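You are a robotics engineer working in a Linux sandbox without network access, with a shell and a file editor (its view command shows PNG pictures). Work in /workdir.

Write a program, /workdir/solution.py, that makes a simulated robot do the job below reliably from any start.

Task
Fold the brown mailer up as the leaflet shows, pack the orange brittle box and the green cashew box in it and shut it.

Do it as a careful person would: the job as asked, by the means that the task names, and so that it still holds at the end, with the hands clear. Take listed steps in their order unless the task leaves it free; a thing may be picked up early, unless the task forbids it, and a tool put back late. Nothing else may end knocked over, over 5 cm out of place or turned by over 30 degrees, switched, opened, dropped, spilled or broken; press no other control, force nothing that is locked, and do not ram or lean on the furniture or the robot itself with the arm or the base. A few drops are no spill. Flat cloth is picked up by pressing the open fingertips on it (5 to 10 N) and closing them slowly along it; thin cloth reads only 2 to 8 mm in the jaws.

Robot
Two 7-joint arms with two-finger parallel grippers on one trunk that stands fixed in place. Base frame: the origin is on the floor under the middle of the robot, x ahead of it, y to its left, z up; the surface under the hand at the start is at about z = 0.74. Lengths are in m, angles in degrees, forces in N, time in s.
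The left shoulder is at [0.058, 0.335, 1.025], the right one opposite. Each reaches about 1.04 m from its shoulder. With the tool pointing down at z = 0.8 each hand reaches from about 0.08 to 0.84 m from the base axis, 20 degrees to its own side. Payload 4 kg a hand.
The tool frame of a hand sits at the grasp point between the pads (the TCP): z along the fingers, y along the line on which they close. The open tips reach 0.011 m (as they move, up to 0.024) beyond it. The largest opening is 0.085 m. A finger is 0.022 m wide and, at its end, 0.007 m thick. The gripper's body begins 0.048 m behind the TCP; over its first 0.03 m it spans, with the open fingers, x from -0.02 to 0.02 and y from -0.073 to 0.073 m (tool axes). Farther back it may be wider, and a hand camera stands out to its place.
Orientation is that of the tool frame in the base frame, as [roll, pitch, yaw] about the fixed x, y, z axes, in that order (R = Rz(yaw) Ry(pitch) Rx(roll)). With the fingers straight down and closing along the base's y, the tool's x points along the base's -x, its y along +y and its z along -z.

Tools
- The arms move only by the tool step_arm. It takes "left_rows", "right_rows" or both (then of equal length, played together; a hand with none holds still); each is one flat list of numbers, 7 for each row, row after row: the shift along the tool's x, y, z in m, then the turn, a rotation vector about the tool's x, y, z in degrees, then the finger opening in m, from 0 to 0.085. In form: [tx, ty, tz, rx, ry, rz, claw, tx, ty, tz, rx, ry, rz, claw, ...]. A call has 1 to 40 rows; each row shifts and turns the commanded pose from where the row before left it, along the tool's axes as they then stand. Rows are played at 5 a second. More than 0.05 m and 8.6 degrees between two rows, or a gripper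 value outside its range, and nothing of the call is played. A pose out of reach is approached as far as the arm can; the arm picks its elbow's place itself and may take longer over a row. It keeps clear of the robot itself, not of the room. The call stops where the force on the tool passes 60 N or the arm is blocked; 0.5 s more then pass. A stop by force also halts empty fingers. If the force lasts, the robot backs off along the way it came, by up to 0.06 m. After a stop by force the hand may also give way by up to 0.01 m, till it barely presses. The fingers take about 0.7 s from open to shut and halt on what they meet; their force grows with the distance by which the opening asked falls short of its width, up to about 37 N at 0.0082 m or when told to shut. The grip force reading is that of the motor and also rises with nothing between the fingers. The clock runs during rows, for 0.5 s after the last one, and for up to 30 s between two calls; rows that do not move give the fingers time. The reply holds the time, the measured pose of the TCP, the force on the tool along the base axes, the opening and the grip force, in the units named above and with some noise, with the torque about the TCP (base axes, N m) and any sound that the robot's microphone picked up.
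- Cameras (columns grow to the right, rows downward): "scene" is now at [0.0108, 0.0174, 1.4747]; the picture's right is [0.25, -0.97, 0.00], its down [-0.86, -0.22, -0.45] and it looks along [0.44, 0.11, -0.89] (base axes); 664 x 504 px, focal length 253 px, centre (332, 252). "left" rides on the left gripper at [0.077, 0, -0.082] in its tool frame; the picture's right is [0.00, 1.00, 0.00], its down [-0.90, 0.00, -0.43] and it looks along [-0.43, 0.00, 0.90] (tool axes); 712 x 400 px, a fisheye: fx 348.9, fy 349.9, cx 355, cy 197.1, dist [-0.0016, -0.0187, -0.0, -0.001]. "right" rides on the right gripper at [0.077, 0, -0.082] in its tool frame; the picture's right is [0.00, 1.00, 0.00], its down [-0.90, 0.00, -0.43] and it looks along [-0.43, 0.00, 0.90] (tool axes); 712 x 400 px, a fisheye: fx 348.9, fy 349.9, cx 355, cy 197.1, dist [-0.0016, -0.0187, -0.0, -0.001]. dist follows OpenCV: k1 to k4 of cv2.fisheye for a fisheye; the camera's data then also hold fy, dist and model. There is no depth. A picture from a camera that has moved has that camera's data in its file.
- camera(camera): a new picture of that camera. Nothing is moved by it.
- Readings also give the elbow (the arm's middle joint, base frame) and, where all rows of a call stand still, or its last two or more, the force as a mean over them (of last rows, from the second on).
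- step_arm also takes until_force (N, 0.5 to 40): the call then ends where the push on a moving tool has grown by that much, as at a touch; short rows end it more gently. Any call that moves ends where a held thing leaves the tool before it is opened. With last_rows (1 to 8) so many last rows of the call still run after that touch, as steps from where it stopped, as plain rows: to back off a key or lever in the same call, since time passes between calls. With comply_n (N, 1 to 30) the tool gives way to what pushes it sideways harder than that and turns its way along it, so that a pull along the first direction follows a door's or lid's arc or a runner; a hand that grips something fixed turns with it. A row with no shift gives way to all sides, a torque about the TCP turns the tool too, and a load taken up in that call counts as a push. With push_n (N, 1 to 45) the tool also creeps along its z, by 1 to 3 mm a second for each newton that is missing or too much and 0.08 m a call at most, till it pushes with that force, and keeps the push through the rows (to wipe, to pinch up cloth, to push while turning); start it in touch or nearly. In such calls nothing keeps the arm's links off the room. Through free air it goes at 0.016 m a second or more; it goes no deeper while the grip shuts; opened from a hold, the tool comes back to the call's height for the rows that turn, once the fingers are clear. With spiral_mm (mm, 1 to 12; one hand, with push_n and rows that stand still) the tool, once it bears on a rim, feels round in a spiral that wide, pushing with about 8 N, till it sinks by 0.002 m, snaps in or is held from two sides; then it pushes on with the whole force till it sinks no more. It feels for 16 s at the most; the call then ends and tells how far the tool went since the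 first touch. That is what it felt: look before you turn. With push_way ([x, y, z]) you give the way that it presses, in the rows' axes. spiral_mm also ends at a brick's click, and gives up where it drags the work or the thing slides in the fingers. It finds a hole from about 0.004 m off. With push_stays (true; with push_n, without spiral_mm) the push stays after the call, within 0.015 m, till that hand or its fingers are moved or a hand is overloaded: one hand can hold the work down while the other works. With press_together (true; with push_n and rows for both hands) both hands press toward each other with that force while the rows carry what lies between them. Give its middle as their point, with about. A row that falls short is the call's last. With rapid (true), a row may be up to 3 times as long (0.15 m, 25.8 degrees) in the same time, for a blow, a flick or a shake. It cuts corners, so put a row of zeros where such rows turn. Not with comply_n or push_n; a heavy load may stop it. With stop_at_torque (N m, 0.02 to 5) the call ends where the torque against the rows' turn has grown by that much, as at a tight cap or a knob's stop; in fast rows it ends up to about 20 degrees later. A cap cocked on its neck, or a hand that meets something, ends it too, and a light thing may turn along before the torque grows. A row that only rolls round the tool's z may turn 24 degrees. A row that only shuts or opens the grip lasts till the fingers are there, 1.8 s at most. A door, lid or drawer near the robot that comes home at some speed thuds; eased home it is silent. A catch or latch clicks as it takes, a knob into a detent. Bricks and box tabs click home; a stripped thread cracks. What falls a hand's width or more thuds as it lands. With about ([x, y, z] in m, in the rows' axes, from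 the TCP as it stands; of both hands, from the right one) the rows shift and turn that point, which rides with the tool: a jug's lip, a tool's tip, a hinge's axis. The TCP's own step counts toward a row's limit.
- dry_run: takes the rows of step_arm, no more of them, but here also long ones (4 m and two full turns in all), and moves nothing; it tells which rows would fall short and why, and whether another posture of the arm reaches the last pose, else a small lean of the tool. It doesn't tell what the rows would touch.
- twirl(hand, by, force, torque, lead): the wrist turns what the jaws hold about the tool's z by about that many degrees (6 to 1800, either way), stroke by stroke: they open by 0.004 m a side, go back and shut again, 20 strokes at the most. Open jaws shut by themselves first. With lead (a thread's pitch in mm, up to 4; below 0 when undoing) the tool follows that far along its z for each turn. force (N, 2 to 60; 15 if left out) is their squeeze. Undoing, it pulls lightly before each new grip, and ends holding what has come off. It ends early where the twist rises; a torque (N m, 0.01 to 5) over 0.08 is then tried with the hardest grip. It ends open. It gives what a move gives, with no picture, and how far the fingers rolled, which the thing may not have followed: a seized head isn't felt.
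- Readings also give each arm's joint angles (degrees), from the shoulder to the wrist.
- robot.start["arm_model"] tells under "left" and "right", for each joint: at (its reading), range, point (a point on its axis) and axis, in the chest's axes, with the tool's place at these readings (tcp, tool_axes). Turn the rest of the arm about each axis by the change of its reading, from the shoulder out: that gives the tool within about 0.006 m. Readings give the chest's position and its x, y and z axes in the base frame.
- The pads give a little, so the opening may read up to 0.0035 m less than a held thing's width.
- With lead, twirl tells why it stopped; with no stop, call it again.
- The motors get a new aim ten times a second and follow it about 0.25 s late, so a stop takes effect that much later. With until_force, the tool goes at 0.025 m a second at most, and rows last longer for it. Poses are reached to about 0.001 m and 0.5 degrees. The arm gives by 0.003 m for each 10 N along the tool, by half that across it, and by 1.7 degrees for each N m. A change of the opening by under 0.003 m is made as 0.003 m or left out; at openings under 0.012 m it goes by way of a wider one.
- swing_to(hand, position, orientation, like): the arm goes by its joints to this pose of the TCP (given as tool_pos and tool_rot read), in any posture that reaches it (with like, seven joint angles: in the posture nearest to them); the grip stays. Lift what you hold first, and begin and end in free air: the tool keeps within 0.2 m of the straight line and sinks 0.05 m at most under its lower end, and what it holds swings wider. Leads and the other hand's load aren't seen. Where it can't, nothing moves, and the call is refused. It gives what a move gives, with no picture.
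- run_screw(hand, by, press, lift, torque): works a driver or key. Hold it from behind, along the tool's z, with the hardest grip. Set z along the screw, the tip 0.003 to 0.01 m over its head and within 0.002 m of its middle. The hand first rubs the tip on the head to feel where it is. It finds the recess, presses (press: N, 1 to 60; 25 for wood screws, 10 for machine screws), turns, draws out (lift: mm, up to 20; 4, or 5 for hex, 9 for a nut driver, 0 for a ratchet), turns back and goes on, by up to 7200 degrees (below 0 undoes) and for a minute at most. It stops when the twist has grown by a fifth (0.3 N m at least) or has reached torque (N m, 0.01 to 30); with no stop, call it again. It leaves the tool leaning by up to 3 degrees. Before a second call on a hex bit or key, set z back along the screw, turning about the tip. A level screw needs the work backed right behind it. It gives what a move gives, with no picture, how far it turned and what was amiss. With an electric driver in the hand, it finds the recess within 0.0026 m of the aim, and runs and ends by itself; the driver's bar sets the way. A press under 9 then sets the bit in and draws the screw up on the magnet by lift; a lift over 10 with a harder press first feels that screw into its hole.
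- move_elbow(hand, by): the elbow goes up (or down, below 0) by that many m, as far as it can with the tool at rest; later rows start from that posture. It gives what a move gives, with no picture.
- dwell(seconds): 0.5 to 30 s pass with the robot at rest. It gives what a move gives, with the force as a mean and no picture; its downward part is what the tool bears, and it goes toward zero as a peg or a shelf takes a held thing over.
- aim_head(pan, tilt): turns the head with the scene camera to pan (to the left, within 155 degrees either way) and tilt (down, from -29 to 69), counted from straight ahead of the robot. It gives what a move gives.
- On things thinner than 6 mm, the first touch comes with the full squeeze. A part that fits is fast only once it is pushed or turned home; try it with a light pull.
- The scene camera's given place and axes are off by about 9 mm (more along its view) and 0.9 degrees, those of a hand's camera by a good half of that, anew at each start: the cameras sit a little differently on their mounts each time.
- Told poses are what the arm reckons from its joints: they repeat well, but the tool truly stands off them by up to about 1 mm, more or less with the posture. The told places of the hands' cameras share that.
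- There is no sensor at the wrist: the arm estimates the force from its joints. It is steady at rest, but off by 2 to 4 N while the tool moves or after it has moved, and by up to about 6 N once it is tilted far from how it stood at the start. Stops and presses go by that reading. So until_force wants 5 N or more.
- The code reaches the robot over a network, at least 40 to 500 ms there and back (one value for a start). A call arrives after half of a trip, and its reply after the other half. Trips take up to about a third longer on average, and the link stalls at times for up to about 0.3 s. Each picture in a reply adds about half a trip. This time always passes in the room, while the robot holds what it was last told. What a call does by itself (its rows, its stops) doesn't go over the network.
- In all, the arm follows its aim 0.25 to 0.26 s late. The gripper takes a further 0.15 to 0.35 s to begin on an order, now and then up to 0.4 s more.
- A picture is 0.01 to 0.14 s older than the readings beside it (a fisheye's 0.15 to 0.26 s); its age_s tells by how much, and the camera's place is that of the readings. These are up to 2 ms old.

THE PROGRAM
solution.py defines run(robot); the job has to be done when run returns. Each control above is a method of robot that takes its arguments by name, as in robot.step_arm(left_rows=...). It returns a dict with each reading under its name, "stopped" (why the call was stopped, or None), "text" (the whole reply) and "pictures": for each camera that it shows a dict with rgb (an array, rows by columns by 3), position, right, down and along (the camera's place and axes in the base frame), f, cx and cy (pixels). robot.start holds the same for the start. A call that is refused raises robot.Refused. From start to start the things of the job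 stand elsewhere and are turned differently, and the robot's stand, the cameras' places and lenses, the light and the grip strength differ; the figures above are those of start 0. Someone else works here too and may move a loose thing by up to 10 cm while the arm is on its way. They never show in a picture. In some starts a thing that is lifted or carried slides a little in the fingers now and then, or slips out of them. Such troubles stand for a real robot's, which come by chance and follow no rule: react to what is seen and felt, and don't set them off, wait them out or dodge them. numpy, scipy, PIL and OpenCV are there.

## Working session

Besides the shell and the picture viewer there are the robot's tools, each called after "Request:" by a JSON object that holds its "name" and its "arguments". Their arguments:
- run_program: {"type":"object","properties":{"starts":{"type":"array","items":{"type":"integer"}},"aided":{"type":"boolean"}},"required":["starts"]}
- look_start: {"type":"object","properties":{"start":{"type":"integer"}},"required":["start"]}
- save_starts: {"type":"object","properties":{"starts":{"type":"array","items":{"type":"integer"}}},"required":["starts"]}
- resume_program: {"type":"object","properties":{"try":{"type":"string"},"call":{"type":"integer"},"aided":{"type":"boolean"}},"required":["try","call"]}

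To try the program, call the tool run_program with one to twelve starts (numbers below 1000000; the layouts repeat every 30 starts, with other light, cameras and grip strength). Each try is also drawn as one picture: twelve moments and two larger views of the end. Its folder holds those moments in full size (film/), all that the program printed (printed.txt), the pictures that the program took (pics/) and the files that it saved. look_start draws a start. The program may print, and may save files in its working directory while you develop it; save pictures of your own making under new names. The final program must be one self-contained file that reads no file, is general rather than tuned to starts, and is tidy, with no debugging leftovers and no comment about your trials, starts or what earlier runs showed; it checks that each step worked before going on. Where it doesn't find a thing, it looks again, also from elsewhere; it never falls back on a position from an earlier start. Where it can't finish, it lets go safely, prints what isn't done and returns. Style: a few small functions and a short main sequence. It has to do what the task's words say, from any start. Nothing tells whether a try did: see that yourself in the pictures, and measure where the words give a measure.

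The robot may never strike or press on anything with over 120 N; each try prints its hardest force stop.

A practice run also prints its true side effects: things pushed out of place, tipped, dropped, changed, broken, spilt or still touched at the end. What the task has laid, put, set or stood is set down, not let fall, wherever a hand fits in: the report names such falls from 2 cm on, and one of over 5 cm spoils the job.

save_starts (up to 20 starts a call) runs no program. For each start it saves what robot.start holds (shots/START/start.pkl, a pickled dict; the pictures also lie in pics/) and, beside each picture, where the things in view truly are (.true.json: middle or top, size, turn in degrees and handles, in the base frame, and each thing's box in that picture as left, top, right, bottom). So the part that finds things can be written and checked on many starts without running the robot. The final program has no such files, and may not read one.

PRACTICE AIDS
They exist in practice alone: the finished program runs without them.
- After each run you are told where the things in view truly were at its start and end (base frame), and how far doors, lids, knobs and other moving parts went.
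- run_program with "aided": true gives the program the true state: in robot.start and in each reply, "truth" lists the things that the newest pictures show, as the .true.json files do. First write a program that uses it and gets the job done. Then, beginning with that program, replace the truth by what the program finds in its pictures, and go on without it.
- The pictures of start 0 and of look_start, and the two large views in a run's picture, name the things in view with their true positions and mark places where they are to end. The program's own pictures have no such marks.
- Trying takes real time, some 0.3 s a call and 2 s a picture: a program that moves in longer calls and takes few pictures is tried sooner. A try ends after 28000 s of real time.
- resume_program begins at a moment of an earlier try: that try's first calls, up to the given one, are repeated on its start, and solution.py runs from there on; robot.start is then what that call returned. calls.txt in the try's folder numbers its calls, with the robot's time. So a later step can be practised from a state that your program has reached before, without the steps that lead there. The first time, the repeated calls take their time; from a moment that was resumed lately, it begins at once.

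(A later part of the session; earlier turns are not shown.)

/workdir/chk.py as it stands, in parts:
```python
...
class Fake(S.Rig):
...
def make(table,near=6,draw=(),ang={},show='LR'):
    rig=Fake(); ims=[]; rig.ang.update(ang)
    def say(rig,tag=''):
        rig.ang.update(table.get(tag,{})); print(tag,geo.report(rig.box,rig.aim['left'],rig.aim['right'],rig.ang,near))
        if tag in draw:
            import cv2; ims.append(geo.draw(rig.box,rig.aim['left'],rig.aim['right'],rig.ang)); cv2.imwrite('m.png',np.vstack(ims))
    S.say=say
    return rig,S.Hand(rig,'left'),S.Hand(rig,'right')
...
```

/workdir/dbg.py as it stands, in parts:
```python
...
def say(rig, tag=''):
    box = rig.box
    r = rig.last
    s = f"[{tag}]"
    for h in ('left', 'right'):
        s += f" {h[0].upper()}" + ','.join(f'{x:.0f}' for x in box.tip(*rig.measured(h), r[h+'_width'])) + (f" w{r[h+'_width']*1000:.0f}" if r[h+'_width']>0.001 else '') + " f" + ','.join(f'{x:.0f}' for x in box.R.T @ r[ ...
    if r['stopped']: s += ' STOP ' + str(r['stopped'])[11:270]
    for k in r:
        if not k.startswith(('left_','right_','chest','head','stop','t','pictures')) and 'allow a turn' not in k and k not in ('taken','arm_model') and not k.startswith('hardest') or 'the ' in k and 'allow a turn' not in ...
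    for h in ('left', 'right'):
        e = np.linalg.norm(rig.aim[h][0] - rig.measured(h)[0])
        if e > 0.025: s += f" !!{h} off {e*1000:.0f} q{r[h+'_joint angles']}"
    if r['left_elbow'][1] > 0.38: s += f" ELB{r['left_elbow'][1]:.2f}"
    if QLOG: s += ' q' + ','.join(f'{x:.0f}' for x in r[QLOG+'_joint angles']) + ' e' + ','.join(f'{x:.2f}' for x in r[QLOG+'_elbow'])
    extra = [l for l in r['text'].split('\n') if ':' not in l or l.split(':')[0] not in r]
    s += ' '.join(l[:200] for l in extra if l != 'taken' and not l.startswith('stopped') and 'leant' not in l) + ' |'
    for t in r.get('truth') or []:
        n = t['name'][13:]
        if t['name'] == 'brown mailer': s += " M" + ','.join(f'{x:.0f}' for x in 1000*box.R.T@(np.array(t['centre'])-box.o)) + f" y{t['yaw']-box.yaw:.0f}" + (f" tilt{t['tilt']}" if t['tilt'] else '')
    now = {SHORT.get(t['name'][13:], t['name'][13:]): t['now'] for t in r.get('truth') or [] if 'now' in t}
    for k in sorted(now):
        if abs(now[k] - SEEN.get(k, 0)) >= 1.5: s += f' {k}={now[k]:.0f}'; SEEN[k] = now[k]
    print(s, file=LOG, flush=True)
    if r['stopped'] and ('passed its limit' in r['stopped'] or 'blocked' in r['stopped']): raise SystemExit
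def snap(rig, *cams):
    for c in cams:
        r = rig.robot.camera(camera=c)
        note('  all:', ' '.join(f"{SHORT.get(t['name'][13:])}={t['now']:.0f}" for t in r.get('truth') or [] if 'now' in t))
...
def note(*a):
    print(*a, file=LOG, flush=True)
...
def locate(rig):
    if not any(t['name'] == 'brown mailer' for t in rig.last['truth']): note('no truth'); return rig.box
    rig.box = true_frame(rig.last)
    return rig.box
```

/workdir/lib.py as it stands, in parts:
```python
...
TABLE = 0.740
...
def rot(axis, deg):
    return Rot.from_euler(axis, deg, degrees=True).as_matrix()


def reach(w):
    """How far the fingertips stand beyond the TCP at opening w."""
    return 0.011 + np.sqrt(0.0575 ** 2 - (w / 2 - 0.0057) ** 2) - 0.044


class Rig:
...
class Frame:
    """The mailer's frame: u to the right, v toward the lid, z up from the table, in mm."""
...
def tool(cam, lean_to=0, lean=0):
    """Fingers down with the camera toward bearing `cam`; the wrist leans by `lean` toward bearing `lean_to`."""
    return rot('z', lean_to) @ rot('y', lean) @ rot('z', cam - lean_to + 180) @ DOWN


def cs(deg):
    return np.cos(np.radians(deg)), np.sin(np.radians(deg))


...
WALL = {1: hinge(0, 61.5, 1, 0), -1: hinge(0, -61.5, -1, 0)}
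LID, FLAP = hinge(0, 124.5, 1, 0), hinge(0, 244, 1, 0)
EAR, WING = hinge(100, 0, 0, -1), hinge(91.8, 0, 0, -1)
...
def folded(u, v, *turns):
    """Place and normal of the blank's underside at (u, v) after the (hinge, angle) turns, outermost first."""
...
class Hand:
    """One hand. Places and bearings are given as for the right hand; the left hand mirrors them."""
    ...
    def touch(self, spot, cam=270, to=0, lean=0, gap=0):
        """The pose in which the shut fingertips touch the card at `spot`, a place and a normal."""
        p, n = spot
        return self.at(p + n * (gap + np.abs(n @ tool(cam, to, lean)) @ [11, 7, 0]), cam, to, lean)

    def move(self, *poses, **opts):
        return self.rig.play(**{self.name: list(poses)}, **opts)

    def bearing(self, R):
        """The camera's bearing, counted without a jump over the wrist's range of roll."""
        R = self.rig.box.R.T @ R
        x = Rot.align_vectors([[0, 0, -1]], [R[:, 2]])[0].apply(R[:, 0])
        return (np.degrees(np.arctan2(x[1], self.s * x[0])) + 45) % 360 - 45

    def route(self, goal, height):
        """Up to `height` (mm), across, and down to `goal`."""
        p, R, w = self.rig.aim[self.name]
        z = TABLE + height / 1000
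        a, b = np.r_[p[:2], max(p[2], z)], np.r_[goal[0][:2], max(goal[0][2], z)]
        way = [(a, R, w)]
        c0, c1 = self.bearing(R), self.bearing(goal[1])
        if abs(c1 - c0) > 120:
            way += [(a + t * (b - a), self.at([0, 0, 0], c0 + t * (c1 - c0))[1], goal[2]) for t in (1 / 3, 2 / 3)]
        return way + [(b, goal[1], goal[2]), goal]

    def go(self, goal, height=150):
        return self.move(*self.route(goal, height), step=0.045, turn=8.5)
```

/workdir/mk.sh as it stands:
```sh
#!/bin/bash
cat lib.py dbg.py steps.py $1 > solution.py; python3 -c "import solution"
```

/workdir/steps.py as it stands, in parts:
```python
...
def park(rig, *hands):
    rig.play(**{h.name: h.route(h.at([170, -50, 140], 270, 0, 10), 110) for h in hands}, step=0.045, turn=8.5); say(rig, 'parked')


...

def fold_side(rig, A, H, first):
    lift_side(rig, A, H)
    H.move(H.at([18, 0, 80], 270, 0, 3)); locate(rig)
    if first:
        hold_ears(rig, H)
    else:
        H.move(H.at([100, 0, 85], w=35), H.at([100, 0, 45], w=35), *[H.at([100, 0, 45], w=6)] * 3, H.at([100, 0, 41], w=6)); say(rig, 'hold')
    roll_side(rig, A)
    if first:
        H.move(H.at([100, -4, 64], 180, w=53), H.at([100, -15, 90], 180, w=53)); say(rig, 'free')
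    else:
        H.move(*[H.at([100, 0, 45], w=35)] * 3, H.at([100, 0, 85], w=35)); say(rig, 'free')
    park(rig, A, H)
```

```bash
cd /workdir && python3 - <<'E'
s=open('lib.py').read()
s=s.replace("R = self.rig.box.R.T @ R\n        x =","R = rot('z', 90) @ R\n        x =")
s=s.replace("self.at([0, 0, 0], c0 + t * (c1 - c0))[1], goal[2])","tool(self.s * (c0 + t * (c1 - c0) - 90)), goal[2])")
open('lib.py','w').write(s)
E
cat >> steps.py <<'E'


def pack(rig, L, name, width, u):
    t = [t for t in rig.robot.camera(camera='scene')['truth'] if t['name'].startswith(name)][0]
    R = tool((t['yaw'] - 190) % 180 + 190)
    def over(z, w): return np.array([*t['centre'][:2], TABLE + z / 1000 + reach(w / 1000)]), R, w / 1000
    L.go(over(50, width + 24), 150); say(rig, 'over')
    L.move(over(6, width + 24), *[over(3, width - 4)] * 4); say(rig, 'grip')
    def at(u, z, w): return L.at([u, 4, z], w=w)
    L.go(at(u, 90, width - 4), 150); say(rig, 'carried')
    L.move(at(u, 15, width - 4), at(u, 8, width - 4), at(u, 5.5, width - 4)); say(rig, 'down')
    L.move(*[at(u, 6.5, width + 7)] * 4, at(u, 35, width + 7)); say(rig, 'open')
    if u > 0:
        L.move(at(0, 35, 20), *[at(-18, 35, 0)] * 3, at(-18, 8, 0), at(-6, 8, 0), at(6, 8, 0), at(15, 8, 0), at(10, 35, 0)); say(rig, 'nudged')
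    for t in rig.last['truth']:
        if t['name'].startswith(name): note('   item', (1000 * rig.box.R.T @ (t['centre'] - rig.box.o)).round(), t['yaw'] - rig.box.yaw)


def fold_flap(rig, A, H):
    def wing(z, w): return H.at([130, 61.5, z], 0, 0, 15, w)
    H.go(wing(185, 40), 200); say(rig, 'over wing')
    H.move(wing(135, 40), *[wing(135, 0)] * 4); say(rig, 'pinched')
    def at(a, d=45): return A.touch(folded(20, 244 + d, (FLAP, a), (WALL[1], 90)), 270, 0, 15)
    A.go(at(-20), 275); say(rig, 'behind')
    for a0, a in ((-20, 45), (45, 90), (90, 120), (120, 142)):
        A.move(*map(at, np.linspace(a0, a, 7))); say(rig, f'T{a}')
    rig.last = rig.robot.dwell(seconds=10); say(rig, 'held')
    A.move(*map(at, (120, 100, 80, 55))); say(rig, 'off')


def fold_wing(rig, A):
    def at(a, d=42): return A.touch(folded(91.8 + d, 190, (WING, a), (WALL[1], 90)), 180, np.interp(a, [0, 60, 140], [20, 0, -25]), 50)
    A.go(at(-20, 85), 230); A.move(at(-20)); say(rig, 'behind')
    for a0, a in ((-20, 45), (45, 90), (90, 120), (120, 145)):
        A.move(*map(at, np.linspace(a0, a, 7))); say(rig, f'W{a}')
    rig.last = rig.robot.dwell(seconds=10); say(rig, 'held')
    A.move(*map(at, (120, 100, 80, 55)), at(55, 70)); say(rig, 'off')


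def hold_rim(rig, H):
    def at(z): return H.at([101, -40, z], 180, 0, 35)
    H.go(at(90), 130)
    H.move(at(62)); say(rig, 'rim')


def fork(A, lid, flap, a, w=None, tilt=50):
    """The back fingertip on the lid, `a` mm from its corner; the front one keeps the flap at its angle."""
    p, n = folded(10, 244 - a, (LID, lid), (WALL[1], 90))
    if w is None:
        b = a * cs(tilt)[0] / -cs(tilt + flap)[0]
        w = a * cs(tilt)[1] + b * cs(tilt + flap)[1] + 3.5
    return A.at(p, 0, 270, lid - tilt, w, 1)


def shut_lid(rig, A, H):
    hold_rim(rig, H)
    p = A.at([10, 70, 145], 0, w=85, side=1)
    A.go(p, 250); say(rig, 'fork')
    for part in ((0, 5, 10), (15, 20, 25), (30, 35, 40), (45, 50)):
        A.move(*[fork(A, x, 0, 40, 85, x) for x in part]); say(rig, f'L{part[-1]}')
    for part in ((75, 85), (95, 105), (110, 116, 116, 116)):
        A.move(*[fork(A, 50, x, np.interp(x, [75, 116], [40, 55])) for x in part]); say(rig, f'T{part[-1]}')
    for part in ((54, 58), (62, 66), (69,)):
        A.move(*[fork(A, x, 116, 55) for x in part]); say(rig, f'L{part[-1]}')
    A.move(*[fork(A, 69, 0, 55, 85)] * 3); say(rig, 'opened')
    for part in ((73, 77), (81, 85), (89, 93)):
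        A.move(*[fork(A, x, 0, 55, 85, x - 19) for x in part]); say(rig, f'L{part[-1]}')
    rig.last = rig.robot.dwell(seconds=10); say(rig, 'held')
    A.move(A.at([10, -20, 110], 0, w=85, side=1)); say(rig, 'up')
    park(rig, A, H)
E
cat > e7.py <<'E'

def run(robot):
    global QLOG
    rig = Rig(robot); L, R = Hand(rig, 'left'), Hand(rig, 'right')
    QLOG = 'left'
    locate(rig)
    pack(rig, L, 'orange', 45, 22)
    pack(rig, L, 'green', 50, -26)
    park(rig, L); snap(rig, 'scene'); locate(rig)
    fold_flap(rig, R, L)
    fold_wing(rig, R)
    def wing(z, w): return L.at([130, 61.5, z], 0, 0, 15, w)
    L.move(*[wing(136, 40)] * 3, wing(190, 40)); locate(rig)
    hold_rim(rig, R)
    fold_wing(rig, L)
    park(rig, L, R); snap(rig, 'scene'); locate(rig)
    shut_lid(rig, R, L); snap(rig, 'scene')
E
./mk.sh e7.py
cat > c.py <<'E'
from chk import *
S.locate=lambda r:0
t={'T45':dict(T=45),'T90':dict(T=90),'T120':dict(T=120),'T142':dict(T=135),'off':dict(T=80)}
base=dict(B=90,F=90,lbe=90,lfe=90,rbe=90,rfe=90,ro=90,ri=90,rt=90,lo=90,li=90,lt=90)
rig,L,R=make(t,ang=base,near=8)
rig.aim['left']=L.at([170,-50,140],270,0,10); rig.aim['right']=R.at([170,-50,140],270,0,10)
S.fold_flap(rig,R,L)
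t.clear(); t.update({'W45':dict(rw=45),'W90':dict(rw=90),'W120':dict(rw=120),'W145':dict(rw=135),'off':dict(rw=80)})
S.fold_wing(rig,R)
L.move(L.at([130,61.5,190],0,0,15,40))
S.hold_rim(rig,R)
t.clear(); t.update({'W45':dict(lw=45),'W90':dict(lw=90),'W120':dict(lw=120),'W145':dict(lw=135),'off':dict(lw=80)})
S.fold_wing(rig,L); S.park(rig,L,R)
t.clear(); t.update({f'L{x}':dict(LID=min(x,90),lw=88,rw=88) for x in range(100)}); t.update({f'T{x}':dict(T=x) for x in range(130)}); t['opened']=dict(T=103); t['L85']['T']=92; t['L93']['T']=90
S.shut_lid(rig,R,L)
E
python3 c.py
```

```text
over wing  L: R: | hands 242 (L body, R link)
pinched  L: lw/padP -1.4 lw/folP 5.6 R: | hands 237 (L body, R link)
behind  L: lw/padP -1.4 lw/folP 5.6 R: | hands 100 (L body, R link)
T45  L: lw/padP -1.4 lw/folP 5.6 R: T/padN -0.0 T/folN 3.5 | hands 101 (L body, R link)
T90  L: lw/padP -1.4 lw/folP 5.6 R: T/padN -0.0 T/folN 2.9 | hands 91 (L body, R link)
T120  L: lw/padP -1.4 lw/folP 5.6 R: T/padN 0.0 T/folN 3.5 | hands 86 (L body, R link)
T142  L: lw/padP -1.4 lw/folP 5.6 R: T/padP -1.3 T/folN -1.3 | hands 83 (L body, R link)
held  L: lw/padP -1.4 lw/folP 5.6 R: T/padP -1.3 T/folN -1.3 | hands 83 (L body, R link)
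off  L: lw/padP -1.4 lw/folP 5.6 R: | hands 98 (L body, R link)
behind  L: lw/padP -1.4 lw/folP 5.6 R: | hands 240 (L padP, R padP)
W45  L: lw/padP -1.4 lw/folP 5.6 R: rw/padN -0.0 rw/folN 0.7 | hands 241 (L padN, R padP)
W90  L: lw/padP -1.4 lw/folP 5.6 R: rw/padN -0.0 rw/folN 3.6 | hands 215 (L padN, R padP)
W120  L: lw/padP -1.4 lw/folP 5.6 R: rw/padP -0.0 rw/folP 3.1 | hands 194 (L padN, R padP)
W145  L: lw/padP -1.4 lw/folP 5.6 R: T/link 5.7 rw/padP -1.3 rw/folP -1.3 | hands 176 (L padN, R padP)
held  L: lw/padP -1.4 lw/folP 5.6 R: T/link 5.7 rw/padP -1.3 rw/folP -1.3 | hands 176 (L padN, R padP)
off  L: lw/padP -1.4 lw/folP 5.6 R: | hands 256 (L padN, R padP)
rim  L: R: rfe/padN 0.4 rfe/folN 3.2 ro/padP -1.2 ro/folP -0.5 rt/padP -1.2 rt/folP -0.4 ri/padP 0.5 ri/folP 3.0 | hands 213 (L padN, R cam)
behind  L: R: rfe/padN 0.4 rfe/folN 3.2 ro/padP -1.2 ro/folP -0.5 rt/padP -1.2 rt/folP -0.4 ri/padP 0.5 ri/folP 3.0 | hands 238 (L padP, R cam)
W45  L: lw/padP -0.0 lw/folP 0.7 R: rfe/padN 0.4 rfe/folN 3.2 ro/padP -1.2 ro/folP -0.5 rt/padP -1.2 rt/folP -0.4 ri/padP 0.5 ri/folP 3.0 | hands 223 (L padP, R cam)
W90  L: lw/padP -0.0 lw/folP 3.6 R: rfe/padN 0.4 rfe/folN 3.2 ro/padP -1.2 ro/folP -0.5 rt/padP -1.2 rt/folP -0.4 ri/padP 0.5 ri/folP 3.0 | hands 191 (L padP, R cam)
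W120  L: lw/padN -0.0 lw/folN 3.1 R: rfe/padN 0.4 rfe/folN 3.2 ro/padP -1.2 ro/folP -0.5 rt/padP -1.2 rt/folP -0.4 ri/padP 0.5 ri/folP 3.0 | hands 171 (L padP, R cam)
W145  L: T/link 5.7 lw/padN -1.3 lw/folN -1.3 R: rfe/padN 0.4 rfe/folN 3.2 ro/padP -1.2 ro/folP -0.5 rt/padP -1.2 rt/folP -0.4 ri/padP 0.5 ri/folP 3.0 | hands 159 (L padP, R cam)
held  L: T/link 5.7 lw/padN -1.3 lw/folN -1.3 R: rfe/padN 0.4 rfe/folN 3.2 ro/padP -1.2 ro/folP -0.5 rt/padP -1.2 rt/folP -0.4 ri/padP 0.5 ri/folP 3.0 | hands 159 (L padP, R cam)
off  L: R: rfe/padN 0.4 rfe/folN 3.2 ro/padP -1.2 ro/folP -0.5 rt/padP -1.2 rt/folP -0.4 ri/padP 0.5 ri/folP 3.0 | hands 228 (L padP, R cam)
   PATH right ro/padP@0:4 rt/padP@0:3
parked  L: R: | hands 245 (L link, R link)
rim  L: lfe/padP 0.4 lfe/folP 3.2 lo/padP -1.2 lo/folP -0.5 lt/padP -1.2 lt/folP -0.4 li/padP 0.5 li/folN 3.0 R: | hands 212 (L cam, R link)
   PATH right LID/folP@4:-1 T/folP@4:-1
fork  L: lfe/padP 0.4 lfe/folP 3.2 lo/padP -1.2 lo/folP -0.5 lt/padP -1.2 lt/folP -0.4 li/padP 0.5 li/folN 3.0 R: LID/padP 0.1 LID/folP -1.3 T/padP 1.7 T/folP -1.3 | hands 103 (L cam, R folP)
L10  L: lfe/padP 0.4 lfe/folP 3.2 lo/padP -1.2 lo/folP -0.5 lt/padP -1.2 lt/folP -0.4 li/padP 0.5 li/folN 3.0 R: LID/padP -1.3 LID/folP -1.3 T/padP 1.3 T/link -1.3 | hands 92 (L cam, R link)
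L25  L: lfe/padP 0.4 lfe/folP 3.2 lo/padP -1.2 lo/folP -0.5 lt/padP -1.2 lt/folP -0.4 li/padP 0.5 li/folN 3.0 R: LID/padP -1.3 LID/folP -1.0 T/folP -0.2 | hands 85 (L cam, R link)
L40  L: lfe/padP 0.4 lfe/folP 3.2 lw/folN 7.6 lo/padP -1.2 lo/folP -0.5 lt/padP -1.2 lt/folP -0.4 li/padP 0.5 li/folN 3.0 R: LID/padP -1.3 LID/folP -1.3 | hands 72 (L cam, R body)
L50  L: lfe/padP 0.4 lfe/folP 3.2 lw/padN -0.3 lw/folN 1.5 lo/padP -1.2 lo/folP -0.5 lt/padP -1.2 lt/folP -0.4 li/padP 0.5 li/folN 3.0 R: LID/padP -1.2 LID/folP -1.2 | hands 63 (L cam, R body)
T85  L: lfe/padP 0.4 lfe/folP 3.2 lw/padN -0.3 lw/folN 1.5 lo/padP -1.2 lo/folP -0.5 lt/padP -1.2 lt/folP -0.4 li/padP 0.5 li/folN 3.0 R: LID/padP -1.2 LID/folP -1.2 | hands 58 (L cam, R body)
T105  L: lfe/padP 0.4 lfe/folP 3.2 lw/padN -0.3 lw/folN 1.5 lo/padP -1.2 lo/folP -0.5 lt/padP -1.2 lt/folP -0.4 li/padP 0.5 li/folN 3.0 R: LID/padP -1.2 LID/folP -1.1 | hands 59 (L cam, R body)
T116  L: lfe/padP 0.4 lfe/folP 3.2 lw/padN -0.3 lw/folN 1.5 lo/padP -1.2 lo/folP -0.5 lt/padP -1.2 lt/folP -0.4 li/padP 0.5 li/folN 3.0 R: LID/padP -1.3 LID/folP -1.2 | hands 60 (L cam, R body)
L58  L: lfe/padP 0.4 lfe/folP 3.2 lw/padN -1.2 lw/folP 0.3 lo/padP -1.2 lo/folP -0.5 lt/padP -1.2 lt/folP -0.4 li/padP 0.5 li/folN 3.0 R: LID/padP -1.3 LID/folP -1.2 | hands 47 (L cam, R body)
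L66  L: T/padP 4.0 T/folP 7.3 lfe/padP 0.4 lfe/folP 3.2 lw/padP -1.3 lw/folP 1.0 lo/padP -1.2 lo/folP -0.5 lt/padP -1.2 lt/folP -0.4 li/padP 0.5 li/folN 3.0 R: LID/padP -1.3 LID/folP -1.2 | hands 39 (L cam, R body)
L69  L: T/padP 4.0 T/folP 7.3 lfe/padP 0.4 lfe/folP 3.2 lw/padN -1.3 lw/folN 1.2 lo/padP -1.2 lo/folP -0.5 lt/padP -1.2 lt/folP -0.4 li/padP 0.5 li/folN 3.0 R: LID/padP -1.3 LID/folP -1.2 | hands 39 (L cam, R body)
opened  L: lfe/padP 0.4 lfe/folP 3.2 lw/padN -1.3 lw/folN 1.2 lo/padP -1.2 lo/folP -0.5 lt/padP -1.2 lt/folP -0.4 li/padP 0.5 li/folN 3.0 R: LID/padP -1.2 LID/folP -1.2 | hands 41 (L cam, R body)
L77  L: T/padP 7.7 lfe/padP 0.4 lfe/folP 3.2 lw/padP -1.0 lw/folP 1.5 lo/padP -1.2 lo/folP -0.5 lt/padP -1.2 lt/folP -0.4 li/padP 0.5 li/folN 3.0 R: LID/padP -1.2 LID/folP -1.2 | hands 40 (L cam, R body)
L85  L: LID/padN 1.8 LID/folN 3.7 lfe/padP 0.4 lfe/folP 3.2 lw/padP -1.3 lw/folP 2.0 lo/padP -1.2 lo/folP -0.5 lt/padP -1.2 lt/folP -0.4 li/padP 0.5 li/folN 3.0 R: LID/padP -1.3 LID/folP -0.1 | hands 39 (L cam, R body)
L93  L: LID/padP 2.1 LID/folP 5.2 lfe/padP 0.4 lfe/folP 3.2 lw/padP 2.5 lw/folP 5.7 lo/padP -1.2 lo/folP -0.5 lt/padP -1.2 lt/folP -0.4 li/padP 0.5 li/folN 3.0 R: LID/padP -1.3 LID/folP -0.3 | hands 40 (L cam, R body)
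held  L: LID/padP 2.1 LID/folP 5.2 lfe/padP 0.4 lfe/folP 3.2 lw/padP 2.5 lw/folP 5.7 lo/padP -1.2 lo/folP -0.5 lt/padP -1.2 lt/folP -0.4 li/padP 0.5 li/folN 3.0 R: LID/padP -1.3 LID/folP -0.3 | hands 40 (L cam, R body)
up  L: LID/padP 2.1 LID/folP 5.2 lfe/padP 0.4 lfe/folP 3.2 lw/padP 2.5 lw/folP 5.7 lo/padP -1.2 lo/folP -0.5 lt/padP -1.2 lt/folP -0.4 li/padP 0.5 li/folN 3.0 R: | hands 48 (L cam, R body)
   PATH left lo/padP@0:4 lt/padP@0:3
parked  L: R: | hands 245 (L link, R link)
```

```bash
cd /workdir && python3 - <<'E'
s=open('steps.py').read()
s=s.replace("H.at([101, -40, z], 180, 0, 35)","H.at([108, -48, z], 180, 0, 20)").replace("H.move(at(62)); say(rig, 'rim')","H.move(at(57)); say(rig, 'rim')")
s=s.replace("lid - tilt, w, 1)","lid - tilt, w, -1)").replace("A.at([10, 70, 145], 0, w=85, side=1)","A.at([25, 72, 147], 0, w=85, side=-1)").replace("A.at([10, -20, 110], 0, w=85, side=1)","A.at([25, -20, 110], 0, w=85, side=-1)").replace("folded(10, 244 - a","folded(25, 244 - a")
open('steps.py','w').write(s)
E
./mk.sh e7.py; python3 c.py | sed -n '/^parked/,$p' | sed -E 's/ (lfe|lo|lt|li)\/(pad|fol). [-0-9.]+//g'
```

```text
parked  L: R: | hands 245 (L link, R link)
rim  L: F/padP 5.1 F/folP 1.1 R: | hands 180 (L cam, R link)
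fork  L: F/padP 5.1 F/folP 1.1 R: | hands 53 (L cam, R body)
L10  L: F/padP 5.1 F/folP 1.1 R: LID/padN -0.0 LID/link 7.2 T/link 7.3 | hands 35 (L cam, R body)
L25  L: F/padP 5.1 F/folP 1.1 R: LID/padN -0.0 LID/folN 7.6 | hands 27 (L cam, R body)
L40  L: F/padP 5.1 F/folP 1.1 R: LID/padN -0.0 LID/folN 7.3 T/padP 6.1 | hands 24 (L cam, R body)
L50  L: F/padP 5.1 F/folP 1.1 R: LID/padN -0.0 LID/folN 6.8 | hands 24 (L cam, R body)
T85  L: F/padP 5.1 F/folP 1.1 R: LID/padN -0.0 LID/folN 6.8 T/padP 1.2 | hands 24 (L cam, R body)
T105  L: F/padP 5.1 F/folP 1.1 R: LID/padN 0.1 LID/folN 6.9 T/padP 1.6 | hands 24 (L cam, R body)
T116  L: F/padP 5.1 F/folP 1.1 R: LID/padN -0.2 LID/folN 6.6 T/padP 1.2 | hands 24 (L cam, R body)
L58  L: F/padP 5.1 F/folP 1.1 lw/padN 3.3 lw/folN 5.5 R: LID/padN -0.2 LID/folN 6.6 T/padP 1.2 | hands 24 (L cam, R body)
L66  L: F/padP 5.1 F/folP 1.1 lw/padN 2.9 lw/folN 5.9 R: LID/padN -0.2 LID/folN 6.6 T/padP 1.2 | hands 24 (L cam, R body)
L69  L: F/padP 5.1 F/folP 1.1 lw/padN 3.0 lw/folN 6.1 R: F/padP 6.3 LID/padN -0.2 LID/folN 6.6 T/padP 1.2 | hands 24 (L cam, R body)
opened  L: F/padP 5.1 F/folP 1.1 lw/padN 3.0 lw/folN 6.1 R: LID/padN 0.0 LID/folN 6.8 | hands 26 (L cam, R body)
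L77  L: F/padP 5.1 F/folP 1.1 lw/padN 3.5 lw/folN 6.6 R: LID/padN 0.0 LID/folN 6.3 | hands 26 (L cam, R body)
L85  L: F/padP 5.1 F/folP 1.1 lw/padP 4.1 lw/folN 7.1 R: LID/padN 0.0 LID/folN 5.6 | hands 27 (L cam, R body)
L93  L: F/padP 5.1 F/folP 1.1 LID/padN 6.1 lw/padP 4.4 lw/folN 7.4 R: LID/padN -1.2 LID/folN 1.7 | hands 29 (L cam, R body)
held  L: F/padP 5.1 F/folP 1.1 LID/padN 6.1 lw/padP 4.4 lw/folN 7.4 R: LID/padN -1.2 LID/folN 1.7 | hands 29 (L cam, R body)
up  L: F/padP 5.1 F/folP 1.1 LID/padN 6.1 lw/padP 4.4 lw/folN 7.4 R: | hands 24 (L cam, R body)
   PATH left lo/padP@0:4 lt/padP@0:3
parked  L: R: | hands 245 (L link, R link)
```

Request:
{"name": "resume_program", "arguments": {"try": "runs/046_start2", "call": 147, "aided": true}}

```text
start 2: the program ran to its end; ended at 403 s after 10 calls; force stops 0; side effects: order box left side is still touched; picture: runs/047_start2/film.png
truly, at the start (base frame, m): brown mailer middle [0.482, -0.13, 0.741], turned -85.0 degrees; orange brittle box middle [0.53, 0.176, 0.749], turned -7.0 degrees; brown mailer inside top [0.486, -0.13, 0.743], turned -85.0 degrees; green cashew box middle [0.421, 0.306, 0.75], turned -1.0 degrees; brown mailer right outer wall middle [0.494, -0.264, 0.741], turned to 0.0 degrees (shut 90.0, open 0.0); brown mailer right wall top middle [0.497, -0.299, 0.741], turned to 0.0 degrees (shut 90.0, open 0.0); brown mailer right front ear middle [0.402, -0.265, 0.741], turned to -0.0 degrees (shut 90.0, open 0.0); brown mailer right back ear middle [0.585, -0.248, 0.741], turned to 0.0 degrees (shut 90.0, open 0.0); brown mailer right inner wall middle [0.5, -0.333, 0.741], turned to 0.0 degrees (shut 90.0, open 0.0); brown mailer front wall middle [0.389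, -0.139, 0.741], turned to 0.0 degrees (shut 90.0, open 0.0); brown mailer back wall middle [0.574, -0.121, 0.741], turned to -0.0 degrees (shut 90.0, open 0.0); leaflet middle [0.728, 0.278, 0.873], turned -92.0 degrees; brown mailer right lid wing middle [0.677, -0.228, 0.741], turned to 0.0 degrees (shut 90.0, open 0.0); brown mailer left inner wall middle [0.463, 0.073, 0.741], turned to 0.0 degrees (shut 90.0, open 0.0); brown mailer lid middle [0.665, -0.113, 0.741], turned to -0.0 degrees (shut 90.0, open 0.0); brown mailer left wall top middle [0.466, 0.039, 0.741], turned to 0.0 degrees (shut 90.0, open 0.0)
truly, at the end (base frame, m): brown mailer middle [0.521, 0.129, 0.741], turned -37.0 degrees; orange brittle box middle [0.509, 0.126, 0.752], turned -127.0 degrees; brown mailer inside top [0.524, 0.132, 0.743], turned -37.0 degrees; green cashew box middle [0.421, 0.306, 0.75], turned -1.0 degrees; brown mailer left inner wall middle [0.444, 0.187, 0.774], turned to 90.9 degrees (shut 90.0, open 0.0); brown mailer left outer wall middle [0.438, 0.191, 0.773], turned to 89.6 degrees (shut 90.0, open 0.0); brown mailer left front ear middle [0.421, 0.162, 0.772], turned to 89.5 degrees (shut 90.0, open 0.0); brown mailer left wall top middle [0.441, 0.189, 0.805], turned to 88.4 degrees (shut 90.0, open 0.0); brown mailer left back ear middle [0.462, 0.217, 0.772], turned to 89.5 degrees (shut 90.0, open 0.0); brown mailer front wall middle [0.484, 0.08, 0.773], turned to 90.3 degrees (shut 90.0, open 0.0); brown mailer left lid wing middle [0.466, 0.248, 0.865], turned to 0.0 degrees (shut 90.0, open 0.0); brown mailer back wall middle [0.558, 0.178, 0.773], turned to 89.8 degrees (shut 90.0, open 0.0); brown mailer lid middle [0.559, 0.179, 0.864],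 turned to -0.2 degrees (shut 90.0, open 0.0); brown mailer right inner wall middle [0.598, 0.071, 0.773], turned to 87.5 degrees (shut 90.0, open 0.0); brown mailer right front ear middle [0.581, 0.042, 0.772], turned to 89.5 degrees (shut 90.0, open 0.0); brown mailer right wall top middle [0.601, 0.069, 0.804], turned to 91.9 degrees (shut 90.0, open 0.0)
truly, parts that move: brown mailer right outer wall turns from 90 (shut) to 0 (open) degrees: 0 at the start, 0 to 89.8 on the way, 89.6 at the end; brown mailer right wall top turns from 90 (shut) to 0 (open) degrees: 0 at the start, 0 to 93.2 on the way, 91.9 at the end; brown mailer right front ear turns from 90 (shut) to 0 (open) degrees: -0 at the start, -0 to 89.6 on the way, 89.5 at the end; brown mailer right back ear turns from 90 (shut) to 0 (open) degrees: 0 at the start, 0 to 89.6 on the way, 89.5 at the end; brown mailer right inner wall turns from 90 (shut) to 0 (open) degrees: 0 at the start, 0 to 87.5 on the way, 87.5 at the end; brown mailer front wall turns from 90 (shut) to 0 (open) degrees: 0 at the start, 0 to 90.9 on the way, 90.3 at the end; brown mailer back wall turns from 90 (shut) to 0 (open) degrees: -0 at the start, -0 to 89.8 on the way, 89.8 at the end; brown mailer right lid wing turns from 90 (shut) to 0 (open) degrees: 0 at the start, 0 to 1.1 on the way, 1.1 at the end
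```

```bash
cd /workdir && ./lg 1 240
```

```text
[over] L-410,42,52 w70 f0,1,3 R170,-51,141 f-1,1,-1 q35,43,28,96,-25,48,10 e0.30,0.17,1.33 | M0,0,1 y0 B=90 F=90 lt=93 rbe=90 rfe=90 ri=87 ro=90 rt=92
[grip] L-409,41,5 w44 f-1,1,1 R170,-51,141 f-1,1,-1 q34,47,26,97,-28,43,12 e0.32,0.16,1.31 | M0,0,1 y0
[carried] L-23,5,92 w44 f-1,1,-1 R170,-51,141 f-1,0,-0 q49,69,-8,24,8,87,125 e0.32,0.04,1.18 | M2,3,1 y-2 lbe=90 lfe=90 li=86 lo=90
[down] L-23,4,8 w44 f-2,2,1 R170,-51,141 f-1,0,-0 q48,72,-8,32,8,76,124 e0.33,0.04,1.15 | M2,3,1 y-2
[open] L-23,5,36 w52 f0,1,0 R170,-51,141 f-1,1,-0 q48,71,-9,30,8,79,124 e0.33,0.04,1.17 | M2,3,1 y-2
[nudged] L11,4,36 f-1,1,1 R170,-51,141 f-1,0,-0 <left hand out of reach, approached as far as the arm can: row 2 (row 2: joint 4 at its end (1 is at the shoulder); short by 0.007 m and 0.0 degrees)> q52,83,-6,2,6,95,125 e0.32,0.01,1.08 | M2
   item [-23.   2.  12.] -89.7315613091155
[over] L9,3,69 f-1,3,-0 R170,-51,141 f-1,0,-0 <left hand out of reach, approached as far as the arm can: row 1 (row 1: joint 4 at its end (1 is at the shoulder); short by 0.012 m and 0.0 degrees)> q52,80,-4,2,4,97,125 e0.32,0.01,1.10 | M2,3
[grip] L-421,-51,25 w74 f-7,3,-1 R169,-51,141 f-1,2,-1 STOP row 21 (left hand): the arm was blocked; the commanded pose is now the measured one q30,36,15,117,-23,29,69 e0.28,0.21,1.36 | M-362,31,1 y50 li=91 lt=88
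```

```bash
cd /workdir && tail -7 runs/046_start2/calls.txt; python3 - <<'E'
s=open('steps.py').read()
s=s.replace("""        H.move(*[H.at([100, 0, 45], w=35)] * 3, H.at([100, 0, 85], w=35)); say(rig, 'free')
""","""        settle(rig, A, H)
""")
s=s.replace("def fold_side(rig","""def settle(rig, A, H):
    park(rig, A)
    H.move(H.at([100, 0, 45], w=6))
    rig.box = Frame(0.45, -0.2, -90)
    H.move(H.at([100, 0, 45], w=6), step=0.015)
    H.move(*[H.at([100, 0, 46], w=35)] * 3, H.at([100, 0, 85], w=35)); say(rig, 'free')


def fold_side(rig""")
open('steps.py','w').write(s)
s=open('e7.py').read()
s=s.replace("    pack(rig, L, 'orange'","    rig.aim['right'] = rig.aim['right'][:2] + (0.006,); settle(rig, L, R); park(rig, R); locate(rig)\n    pack(rig, L, 'orange'")
open('e7.py','w').write(s)
s=open('dbg.py').read()
s=s.replace("    if r['stopped'] and ('passed","    if any('out of reach' in k for k in r) and tag != 'elbow': raise SystemExit\n    if r['stopped'] and ('passed")
open('dbg.py','w').write(s)
E
./mk.sh e7.py
```

```text
141 365.4 s step_arm
142 367.9 s step_arm
143 369.5 s step_arm
144 371.5 s step_arm
145 373.1 s step_arm
146 375.1 s step_arm
147 375.3 s camera
```

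Request:
{"name": "resume_program", "arguments": {"try": "runs/046_start2", "call": 144, "aided": true}}

```text
start 2: the program ran to its end; ended at 441 s after 27 calls; force stops 1, the hardest at 66 N; side effects: order box left dust is still touched; order box flap is still touched; picture: runs/048_start2/film.png
truly, at the start (base frame, m): brown mailer middle [0.482, -0.13, 0.741], turned -85.0 degrees; orange brittle box middle [0.53, 0.176, 0.749], turned -7.0 degrees; brown mailer inside top [0.486, -0.13, 0.743], turned -85.0 degrees; green cashew box middle [0.421, 0.306, 0.75], turned -1.0 degrees; brown mailer right outer wall middle [0.494, -0.264, 0.741], turned to 0.0 degrees (shut 90.0, open 0.0); brown mailer right wall top middle [0.497, -0.299, 0.741], turned to 0.0 degrees (shut 90.0, open 0.0); brown mailer right front ear middle [0.402, -0.265, 0.741], turned to -0.0 degrees (shut 90.0, open 0.0); brown mailer right back ear middle [0.585, -0.248, 0.741], turned to 0.0 degrees (shut 90.0, open 0.0); brown mailer right inner wall middle [0.5, -0.333, 0.741], turned to 0.0 degrees (shut 90.0, open 0.0); brown mailer front wall middle [0.389, -0.139, 0.741], turned to 0.0 degrees (shut 90.0, open 0.0); brown mailer back wall middle [0.574, -0.121, 0.741], turned to -0.0 degrees (shut 90.0, open 0.0); leaflet middle [0.728, 0.278, 0.873], turned -92.0 degrees; brown mailer right lid wing middle [0.677, -0.228, 0.741], turned to 0.0 degrees (shut 90.0, open 0.0); brown mailer left inner wall middle [0.463, 0.073, 0.741], turned to 0.0 degrees (shut 90.0, open 0.0); brown mailer lid middle [0.665, -0.113, 0.741], turned to -0.0 degrees (shut 90.0, open 0.0); brown mailer left wall top middle [0.466, 0.039, 0.741], turned to 0.0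 degrees (shut 90.0, open 0.0)
truly, at the end (base frame, m): brown mailer middle [0.422, -0.184, 0.742], turned -120.0 degrees; orange brittle box middle [0.454, -0.123, 0.752], turned 153.0 degrees; brown mailer inside top [0.426, -0.186, 0.743], turned -120.0 degrees; green cashew box middle [0.418, -0.187, 0.753], turned 155.0 degrees; brown mailer tuck flap middle [0.474, -0.213, 0.952], turned to 0.2 degrees (shut 90.0, open 0.0); brown mailer left lid wing middle [0.522, -0.111, 0.865], turned to 24.7 degrees (shut 90.0, open 0.0); brown mailer lid middle [0.474, -0.214, 0.864], turned to -0.0 degrees (shut 90.0, open 0.0); brown mailer left wall top middle [0.472, -0.097, 0.804], turned to 94.2 degrees (shut 90.0, open 0.0); brown mailer right lid wing middle [0.417, -0.314, 0.865], turned to 1.0 degrees (shut 90.0, open 0.0); brown mailer left back ear middle [0.501, -0.114, 0.771], turned to 89.6 degrees (shut 90.0, open 0.0); brown mailer left outer wall middle [0.473, -0.094, 0.773], turned to 89.6 degrees (shut 90.0, open 0.0); brown mailer left inner wall middle [0.47, -0.1, 0.773], turned to 85.1 degrees (shut 90.0, open 0.0); brown mailer left front ear middle [0.442, -0.08, 0.772], turned to 89.6 degrees (shut 90.0, open 0.0); brown mailer back wall middle [0.475, -0.214, 0.773], turned to 90.6 degrees (shut 90.0, open 0.0); brown mailer right wall top middle [0.372, -0.271, 0.804], turned to 91.8 degrees (shut 90.0, open 0.0); brown mailer right back ear middle [0.402, -0.288, 0.771], turned to 89.6 degrees (shut 90.0, open 0.0)
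truly, parts that move: brown mailer right outer wall turns from 90 (shut) to 0 (open) degrees: 0 at the start, 0 to 90.3 on the way, 89.6 at the end; brown mailer right wall top turns from 90 (shut) to 0 (open) degrees: 0 at the start, 0 to 93.2 on the way, 91.8 at the end; brown mailer right front ear turns from 90 (shut) to 0 (open) degrees: -0 at the start, -0 to 89.8 on the way, 89.5 at the end; brown mailer right back ear turns from 90 (shut) to 0 (open) degrees: 0 at the start, 0 to 89.8 on the way, 89.6 at the end; brown mailer right inner wall turns from 90 (shut) to 0 (open) degrees: 0 at the start, 0 to 87.5 on the way, 87.5 at the end; brown mailer front wall turns from 90 (shut) to 0 (open) degrees: 0 at the start, 0 to 90.9 on the way, 90.3 at the end; brown mailer back wall turns from 90 (shut) to 0 (open) degrees: -0 at the start, -0 to 90.6 on the way, 90.6 at the end; brown mailer right lid wing turns from 90 (shut) to 0 (open) degrees: 0 at the start, 0 to 1.1 on the way, 1 at the end
```

```bash
cd /workdir && ./lg 1 240
```

```text
[parked] L-170,-50,140 f0,2,1 R100,-0,45 w10 f0,1,7 q31,37,-18,85,5,52,130 e0.28,0.21,1.36 | M0,0,1 y0 B=90 F=90 lfe=90 lt=93 rbe=90 rfe=90 ri=87 ro=90 rt=93
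[free] L-133,-1,139 f0,2,1 R101,-1,82 w35 f-1,1,-0 q31,37,-18,85,5,52,130 e0.28,0.21,1.36 | M1,2,1 y0 li=86 lo=90
[parked] L-132,-1,140 f-1,1,2 R170,-51,137 f-0,1,-2 q31,37,-18,85,5,52,130 e0.28,0.21,1.36 | M1,2,1 y0 lbe=90
[over] L-377,75,49 w70 f-0,2,2 R169,-52,137 f-0,1,-2 q35,43,28,96,-25,47,10 e0.30,0.17,1.33 | M0,0,1 y0
[grip] L-377,76,3 w43 f-0,1,2 R169,-52,137 f-0,1,-2 q34,47,25,97,-27,42,12 e0.32,0.16,1.31 | M0,0,1 y0
[carried] L-21,4,91 w43 f-0,1,-1 R169,-52,137 f0,0,-1 q48,56,-12,53,11,72,123 e0.30,0.08,1.26 | M29,0,1 y-6
[down] L-19,6,20 w44 f-0,-1,20 R169,-52,137 f-0,-0,-1 q48,61,-11,55,12,65,121 e0.31,0.06,1.23 | M29,0,1 y-6 lt=95
[open] L-21,4,35 w52 f-0,1,1 R169,-52,137 f0,0,-1 q47,60,-12,56,12,66,122 e0.31,0.07,1.23 | M21,1,2 y-4
[nudged] L-10,3,33 f-1,2,1 R169,-52,137 f-0,0,-1 q48,61,-13,53,12,67,121 e0.31,0.06,1.23 | M21,1,2 y-5
   item [-49.   5.  12.] 269.1798944481883
[over] L-507,-35,50 w75 f1,2,2 R169,-52,137 f0,-0,-1 q23,31,26,122,-26,32,23 e0.27,0.25,1.38 | M21,1,2 y-5
[grip] L-506,-35,3 w48 f-0,2,1 R169,-52,137 f0,0,-1 q19,37,21,124,-30,24,27 e0.30,0.25,1.36 | M21,1,2 y-5
[carried] L26,3,89 w48 f-0,1,-0 R170,-52,137 f-1,-1,-1 q51,64,-13,37,12,80,121 e0.30,0.04,1.21 | M21,1,2 y-5
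[down] L26,4,7 w48 f1,2,4 R169,-52,137 f-1,-1,-1 q51,68,-11,43,11,70,121 e0.31,0.03,1.18 | M21,1,1 y-5
[open] L26,3,34 w58 f-1,1,-0 R169,-52,137 f-1,-1,-1 q51,66,-11,42,11,73,121 e0.31,0.03,1.19 | M21,1,2 y-5
   item [26.  0. 13.] -89.82010555181168
[parked] L-170,-51,140 f-0,2,2 R169,-52,137 f-1,-0,-1 q29,30,-19,97,4,47,133 e0.25,0.23,1.39 | M21,1,2 y-5
  all: rw=1 rt=92 rfe=90 ro=90 ri=88 lt=95 lw=-0 rbe=90 lfe=90 lo=90 li=85 lbe=90
[over wing] L-130,60,184 w40 f0,1,2 R152,-41,137 f-1,-0,-1 q55,46,40,66,-43,74,-100 e0.24,0.09,1.32 | M0,0,2 y-0
[pinched] L-129,61,135 w3 f-1,1,3 R152,-41,137 f-1,-0,-2 q54,48,38,71,-45,68,-96 e0.25,0.08,1.30 | M0,-1,2 y1
[behind] L-129,61,135 w3 f0,1,3 R19,88,218 f-1,-0,-1 q54,48,38,70,-45,68,-96 e0.25,0.08,1.30 | M0,-1,2 y1
[T45] L-129,60,135 w3 f0,-1,1 R20,37,219 f-1,3,-1 q54,48,38,71,-44,68,-96 e0.25,0.08,1.30 | M-20,-25,2 y-15 T=5 lw=15
[T90] L-129,60,135 w3 f-1,1,2 R19,17,191 f1,2,17 q54,48,38,71,-44,68,-96 e0.25,0.08,1.30 | M-37,-36,1 y-26 T=2 lw=26
[T120] L-129,60,135 w3 f-1,3,2 R18,19,190 f9,-3,53 q54,48,38,71,-44,68,-96 e0.25,0.08,1.30 | M-37,-36,2 y-26 T=1
[T142] L-130,60,135 w3 f-0,1,4 R19,22,190 w4 f0,1,1 STOP row 4 (right hand): the force on the tool passed its limit at 66 N (the readings are from after the stop); the commanded pose is now the measured one q54,48,38,71,-45,67,-96 e0.25,0.0
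```

```bash
cd /workdir && python3 - <<'E'
s=open('steps.py').read()
s=s.replace("A.touch(folded(20, 244 + d, (FLAP, a), (WALL[1], 90)), 270, 0, 15)","A.touch(folded(-76, 244 + d, (FLAP, a), (WALL[1], 90)), 270, 0, 28)")
s=s.replace("    L.go(at(u, 90, width - 4), 150); say(rig, 'carried')","    L.go(L.at([240, -20, 90], w=width - 4), 110)\n    L.move(L.at([u, -10, 90], w=width - 4), at(u, 90, width - 4)); say(rig, 'carried')")
s=s.replace("    for t in rig.last['truth']:\n        if t['name'].startswith(name): note(","    L.move(L.at([0, 0, 85], w=40), L.at([240, -20, 85], w=40))\n    for t in rig.last['truth']:\n        if t['name'].startswith(name): note(")
open('steps.py','w').write(s)
E
./mk.sh e7.py; python3 c.py | head -9 | sed -E 's/ (lfe|lo|lt|li)\/(pad|fol). [-0-9.]+//g'; head -3 runs/048_start2/calls.txt; sed -n 145,150p runs/048_start2/calls.txt
```

```text
over wing  L: R: | hands 242 (L body, R link)
pinched  L: lw/padP -1.4 lw/folP 5.6 R: | hands 237 (L body, R link)
behind  L: lw/padP -1.4 lw/folP 5.6 R: | hands 20 (L body, R folP)
T45  L: lw/padP -1.4 lw/folP 5.6 R: T/padN 0.0 T/folN 3.0 | hands 19 (L body, R folP)
T90  L: lw/padP -1.4 lw/folP 5.6 R: T/padN -0.0 T/folN 2.3 | hands 21 (L body, R link)
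T120  L: lw/padP -1.4 lw/folP 5.6 R: T/padN 0.0 T/folN 3.0 | hands 18 (L body, R link)
T142  L: lw/padP -1.4 lw/folP 5.6 R: T/padN -1.2 T/folN -1.0 | hands 13 (L body, R link)
held  L: lw/padP -1.4 lw/folP 5.6 R: T/padN -1.2 T/folN -1.0 | hands 13 (L body, R link)
off  L: lw/padP -1.4 lw/folP 5.6 R: | hands 22 (L body, R folP)
1 3.2 s step_arm
2 6.8 s step_arm
3 8.0 s step_arm
145 373.5 s step_arm
146 374.3 s step_arm
147 376.0 s step_arm
148 378.4 s step_arm
149 380.0 s step_arm
150 380.1 s camera
```

Request:
{"name": "resume_program", "arguments": {"try": "runs/046_start2", "call": 144, "aided": true}}

```text
start 2: the program ran to its end; ended at 548 s after 68 calls; force stops 1, the hardest at 68 N; side effects: order box lid is still touched; order box flap is still touched; order box left side is still touched; order box left roll is still touched; picture: runs/049_start2/film.png
truly, at the start (base frame, m): brown mailer middle [0.482, -0.13, 0.741], turned -85.0 degrees; orange brittle box middle [0.53, 0.176, 0.749], turned -7.0 degrees; brown mailer inside top [0.486, -0.13, 0.743], turned -85.0 degrees; green cashew box middle [0.421, 0.306, 0.75], turned -1.0 degrees; brown mailer right outer wall middle [0.494, -0.264, 0.741], turned to 0.0 degrees (shut 90.0, open 0.0); brown mailer right wall top middle [0.497, -0.299, 0.741], turned to 0.0 degrees (shut 90.0, open 0.0); brown mailer right front ear middle [0.402, -0.265, 0.741], turned to -0.0 degrees (shut 90.0, open 0.0); brown mailer right back ear middle [0.585, -0.248, 0.741], turned to 0.0 degrees (shut 90.0, open 0.0); brown mailer right inner wall middle [0.5, -0.333, 0.741], turned to 0.0 degrees (shut 90.0, open 0.0); brown mailer front wall middle [0.389, -0.139, 0.741],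 turned to 0.0 degrees (shut 90.0, open 0.0); brown mailer back wall middle [0.574, -0.121, 0.741], turned to -0.0 degrees (shut 90.0, open 0.0); leaflet middle [0.728, 0.278, 0.873], turned -92.0 degrees; brown mailer right lid wing middle [0.677, -0.228, 0.741], turned to 0.0 degrees (shut 90.0, open 0.0); brown mailer left inner wall middle [0.463, 0.073, 0.741], turned to 0.0 degrees (shut 90.0, open 0.0); brown mailer lid middle [0.665, -0.113, 0.741], turned to -0.0 degrees (shut 90.0, open 0.0); brown mailer left wall top middle [0.466, 0.039, 0.741], turned to 0.0 degrees (shut 90.0, open 0.0)
truly, at the end (base frame, m): brown mailer middle [0.339, -0.14, 0.742], turned -133.0 degrees; orange brittle box middle [0.378, -0.106, 0.754], turned 140.0 degrees; brown mailer inside top [0.342, -0.143, 0.744], turned -133.0 degrees; green cashew box middle [0.318, -0.167, 0.753], turned 139.0 degrees; brown mailer lid middle [0.361, -0.164, 0.86], turned to 23.4 degrees (shut 90.0, open 0.0); brown mailer tuck flap middle [0.339, -0.144, 0.886], turned to 145.1 degrees (shut 90.0, open 0.0); brown mailer left wall top middle [0.406, -0.067, 0.807], turned to 95.3 degrees (shut 90.0, open 0.0); brown mailer left front ear middle [0.382, -0.044, 0.773], turned to 89.5 degrees (shut 90.0, open 0.0); brown mailer left lid wing middle [0.419, -0.076, 0.854], turned to 60.0 degrees (shut 90.0, open 0.0); brown mailer left outer wall middle [0.409, -0.065, 0.776], turned to 89.6 degrees (shut 90.0, open 0.0); brown mailer left inner wall middle [0.404, -0.07, 0.775], turned to 85.1 degrees (shut 90.0, open 0.0); brown mailer back wall middle [0.382, -0.182, 0.775], turned to 91.2 degrees (shut 90.0, open 0.0); brown mailer right lid wing middle [0.277, -0.24, 0.855], turned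 to 25.2 degrees (shut 90.0, open 0.0); brown mailer right wall top middle [0.269, -0.213, 0.803], turned to 91.2 degrees (shut 90.0, open 0.0); brown mailer front wall middle [0.293, -0.098, 0.772], turned to 90.2 degrees (shut 90.0, open 0.0); brown mailer right outer wall middle [0.267, -0.216, 0.772], turned to 89.6 degrees (shut 90.0, open 0.0)
truly, parts that move: brown mailer right outer wall turns from 90 (shut) to 0 (open) degrees: 0 at the start, 0 to 90.4 on the way, 89.6 at the end; brown mailer right wall top turns from 90 (shut) to 0 (open) degrees: 0 at the start, 0 to 93.1 on the way, 91.2 at the end; brown mailer right front ear turns from 90 (shut) to 0 (open) degrees: -0 at the start, -0 to 90.9 on the way, 89.5 at the end; brown mailer right back ear turns from 90 (shut) to 0 (open) degrees: 0 at the start, 0 to 0 on the way, 0 at the end; brown mailer right inner wall turns from 90 (shut) to 0 (open) degrees: 0 at the start, 0 to 88.1 on the way, 88.1 at the end; brown mailer front wall turns from 90 (shut) to 0 (open) degrees: 0 at the start, 0 to 90.3 on the way, 90.2 at the end; brown mailer back wall turns from 90 (shut) to 0 (open) degrees: -0 at the start, -0 to 91.2 on the way, 91.2 at the end; brown mailer right lid wing turns from 90 (shut) to 0 (open) degrees: 0 at the start, 0 to 46.8 on the way, 25.2 at the end
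```

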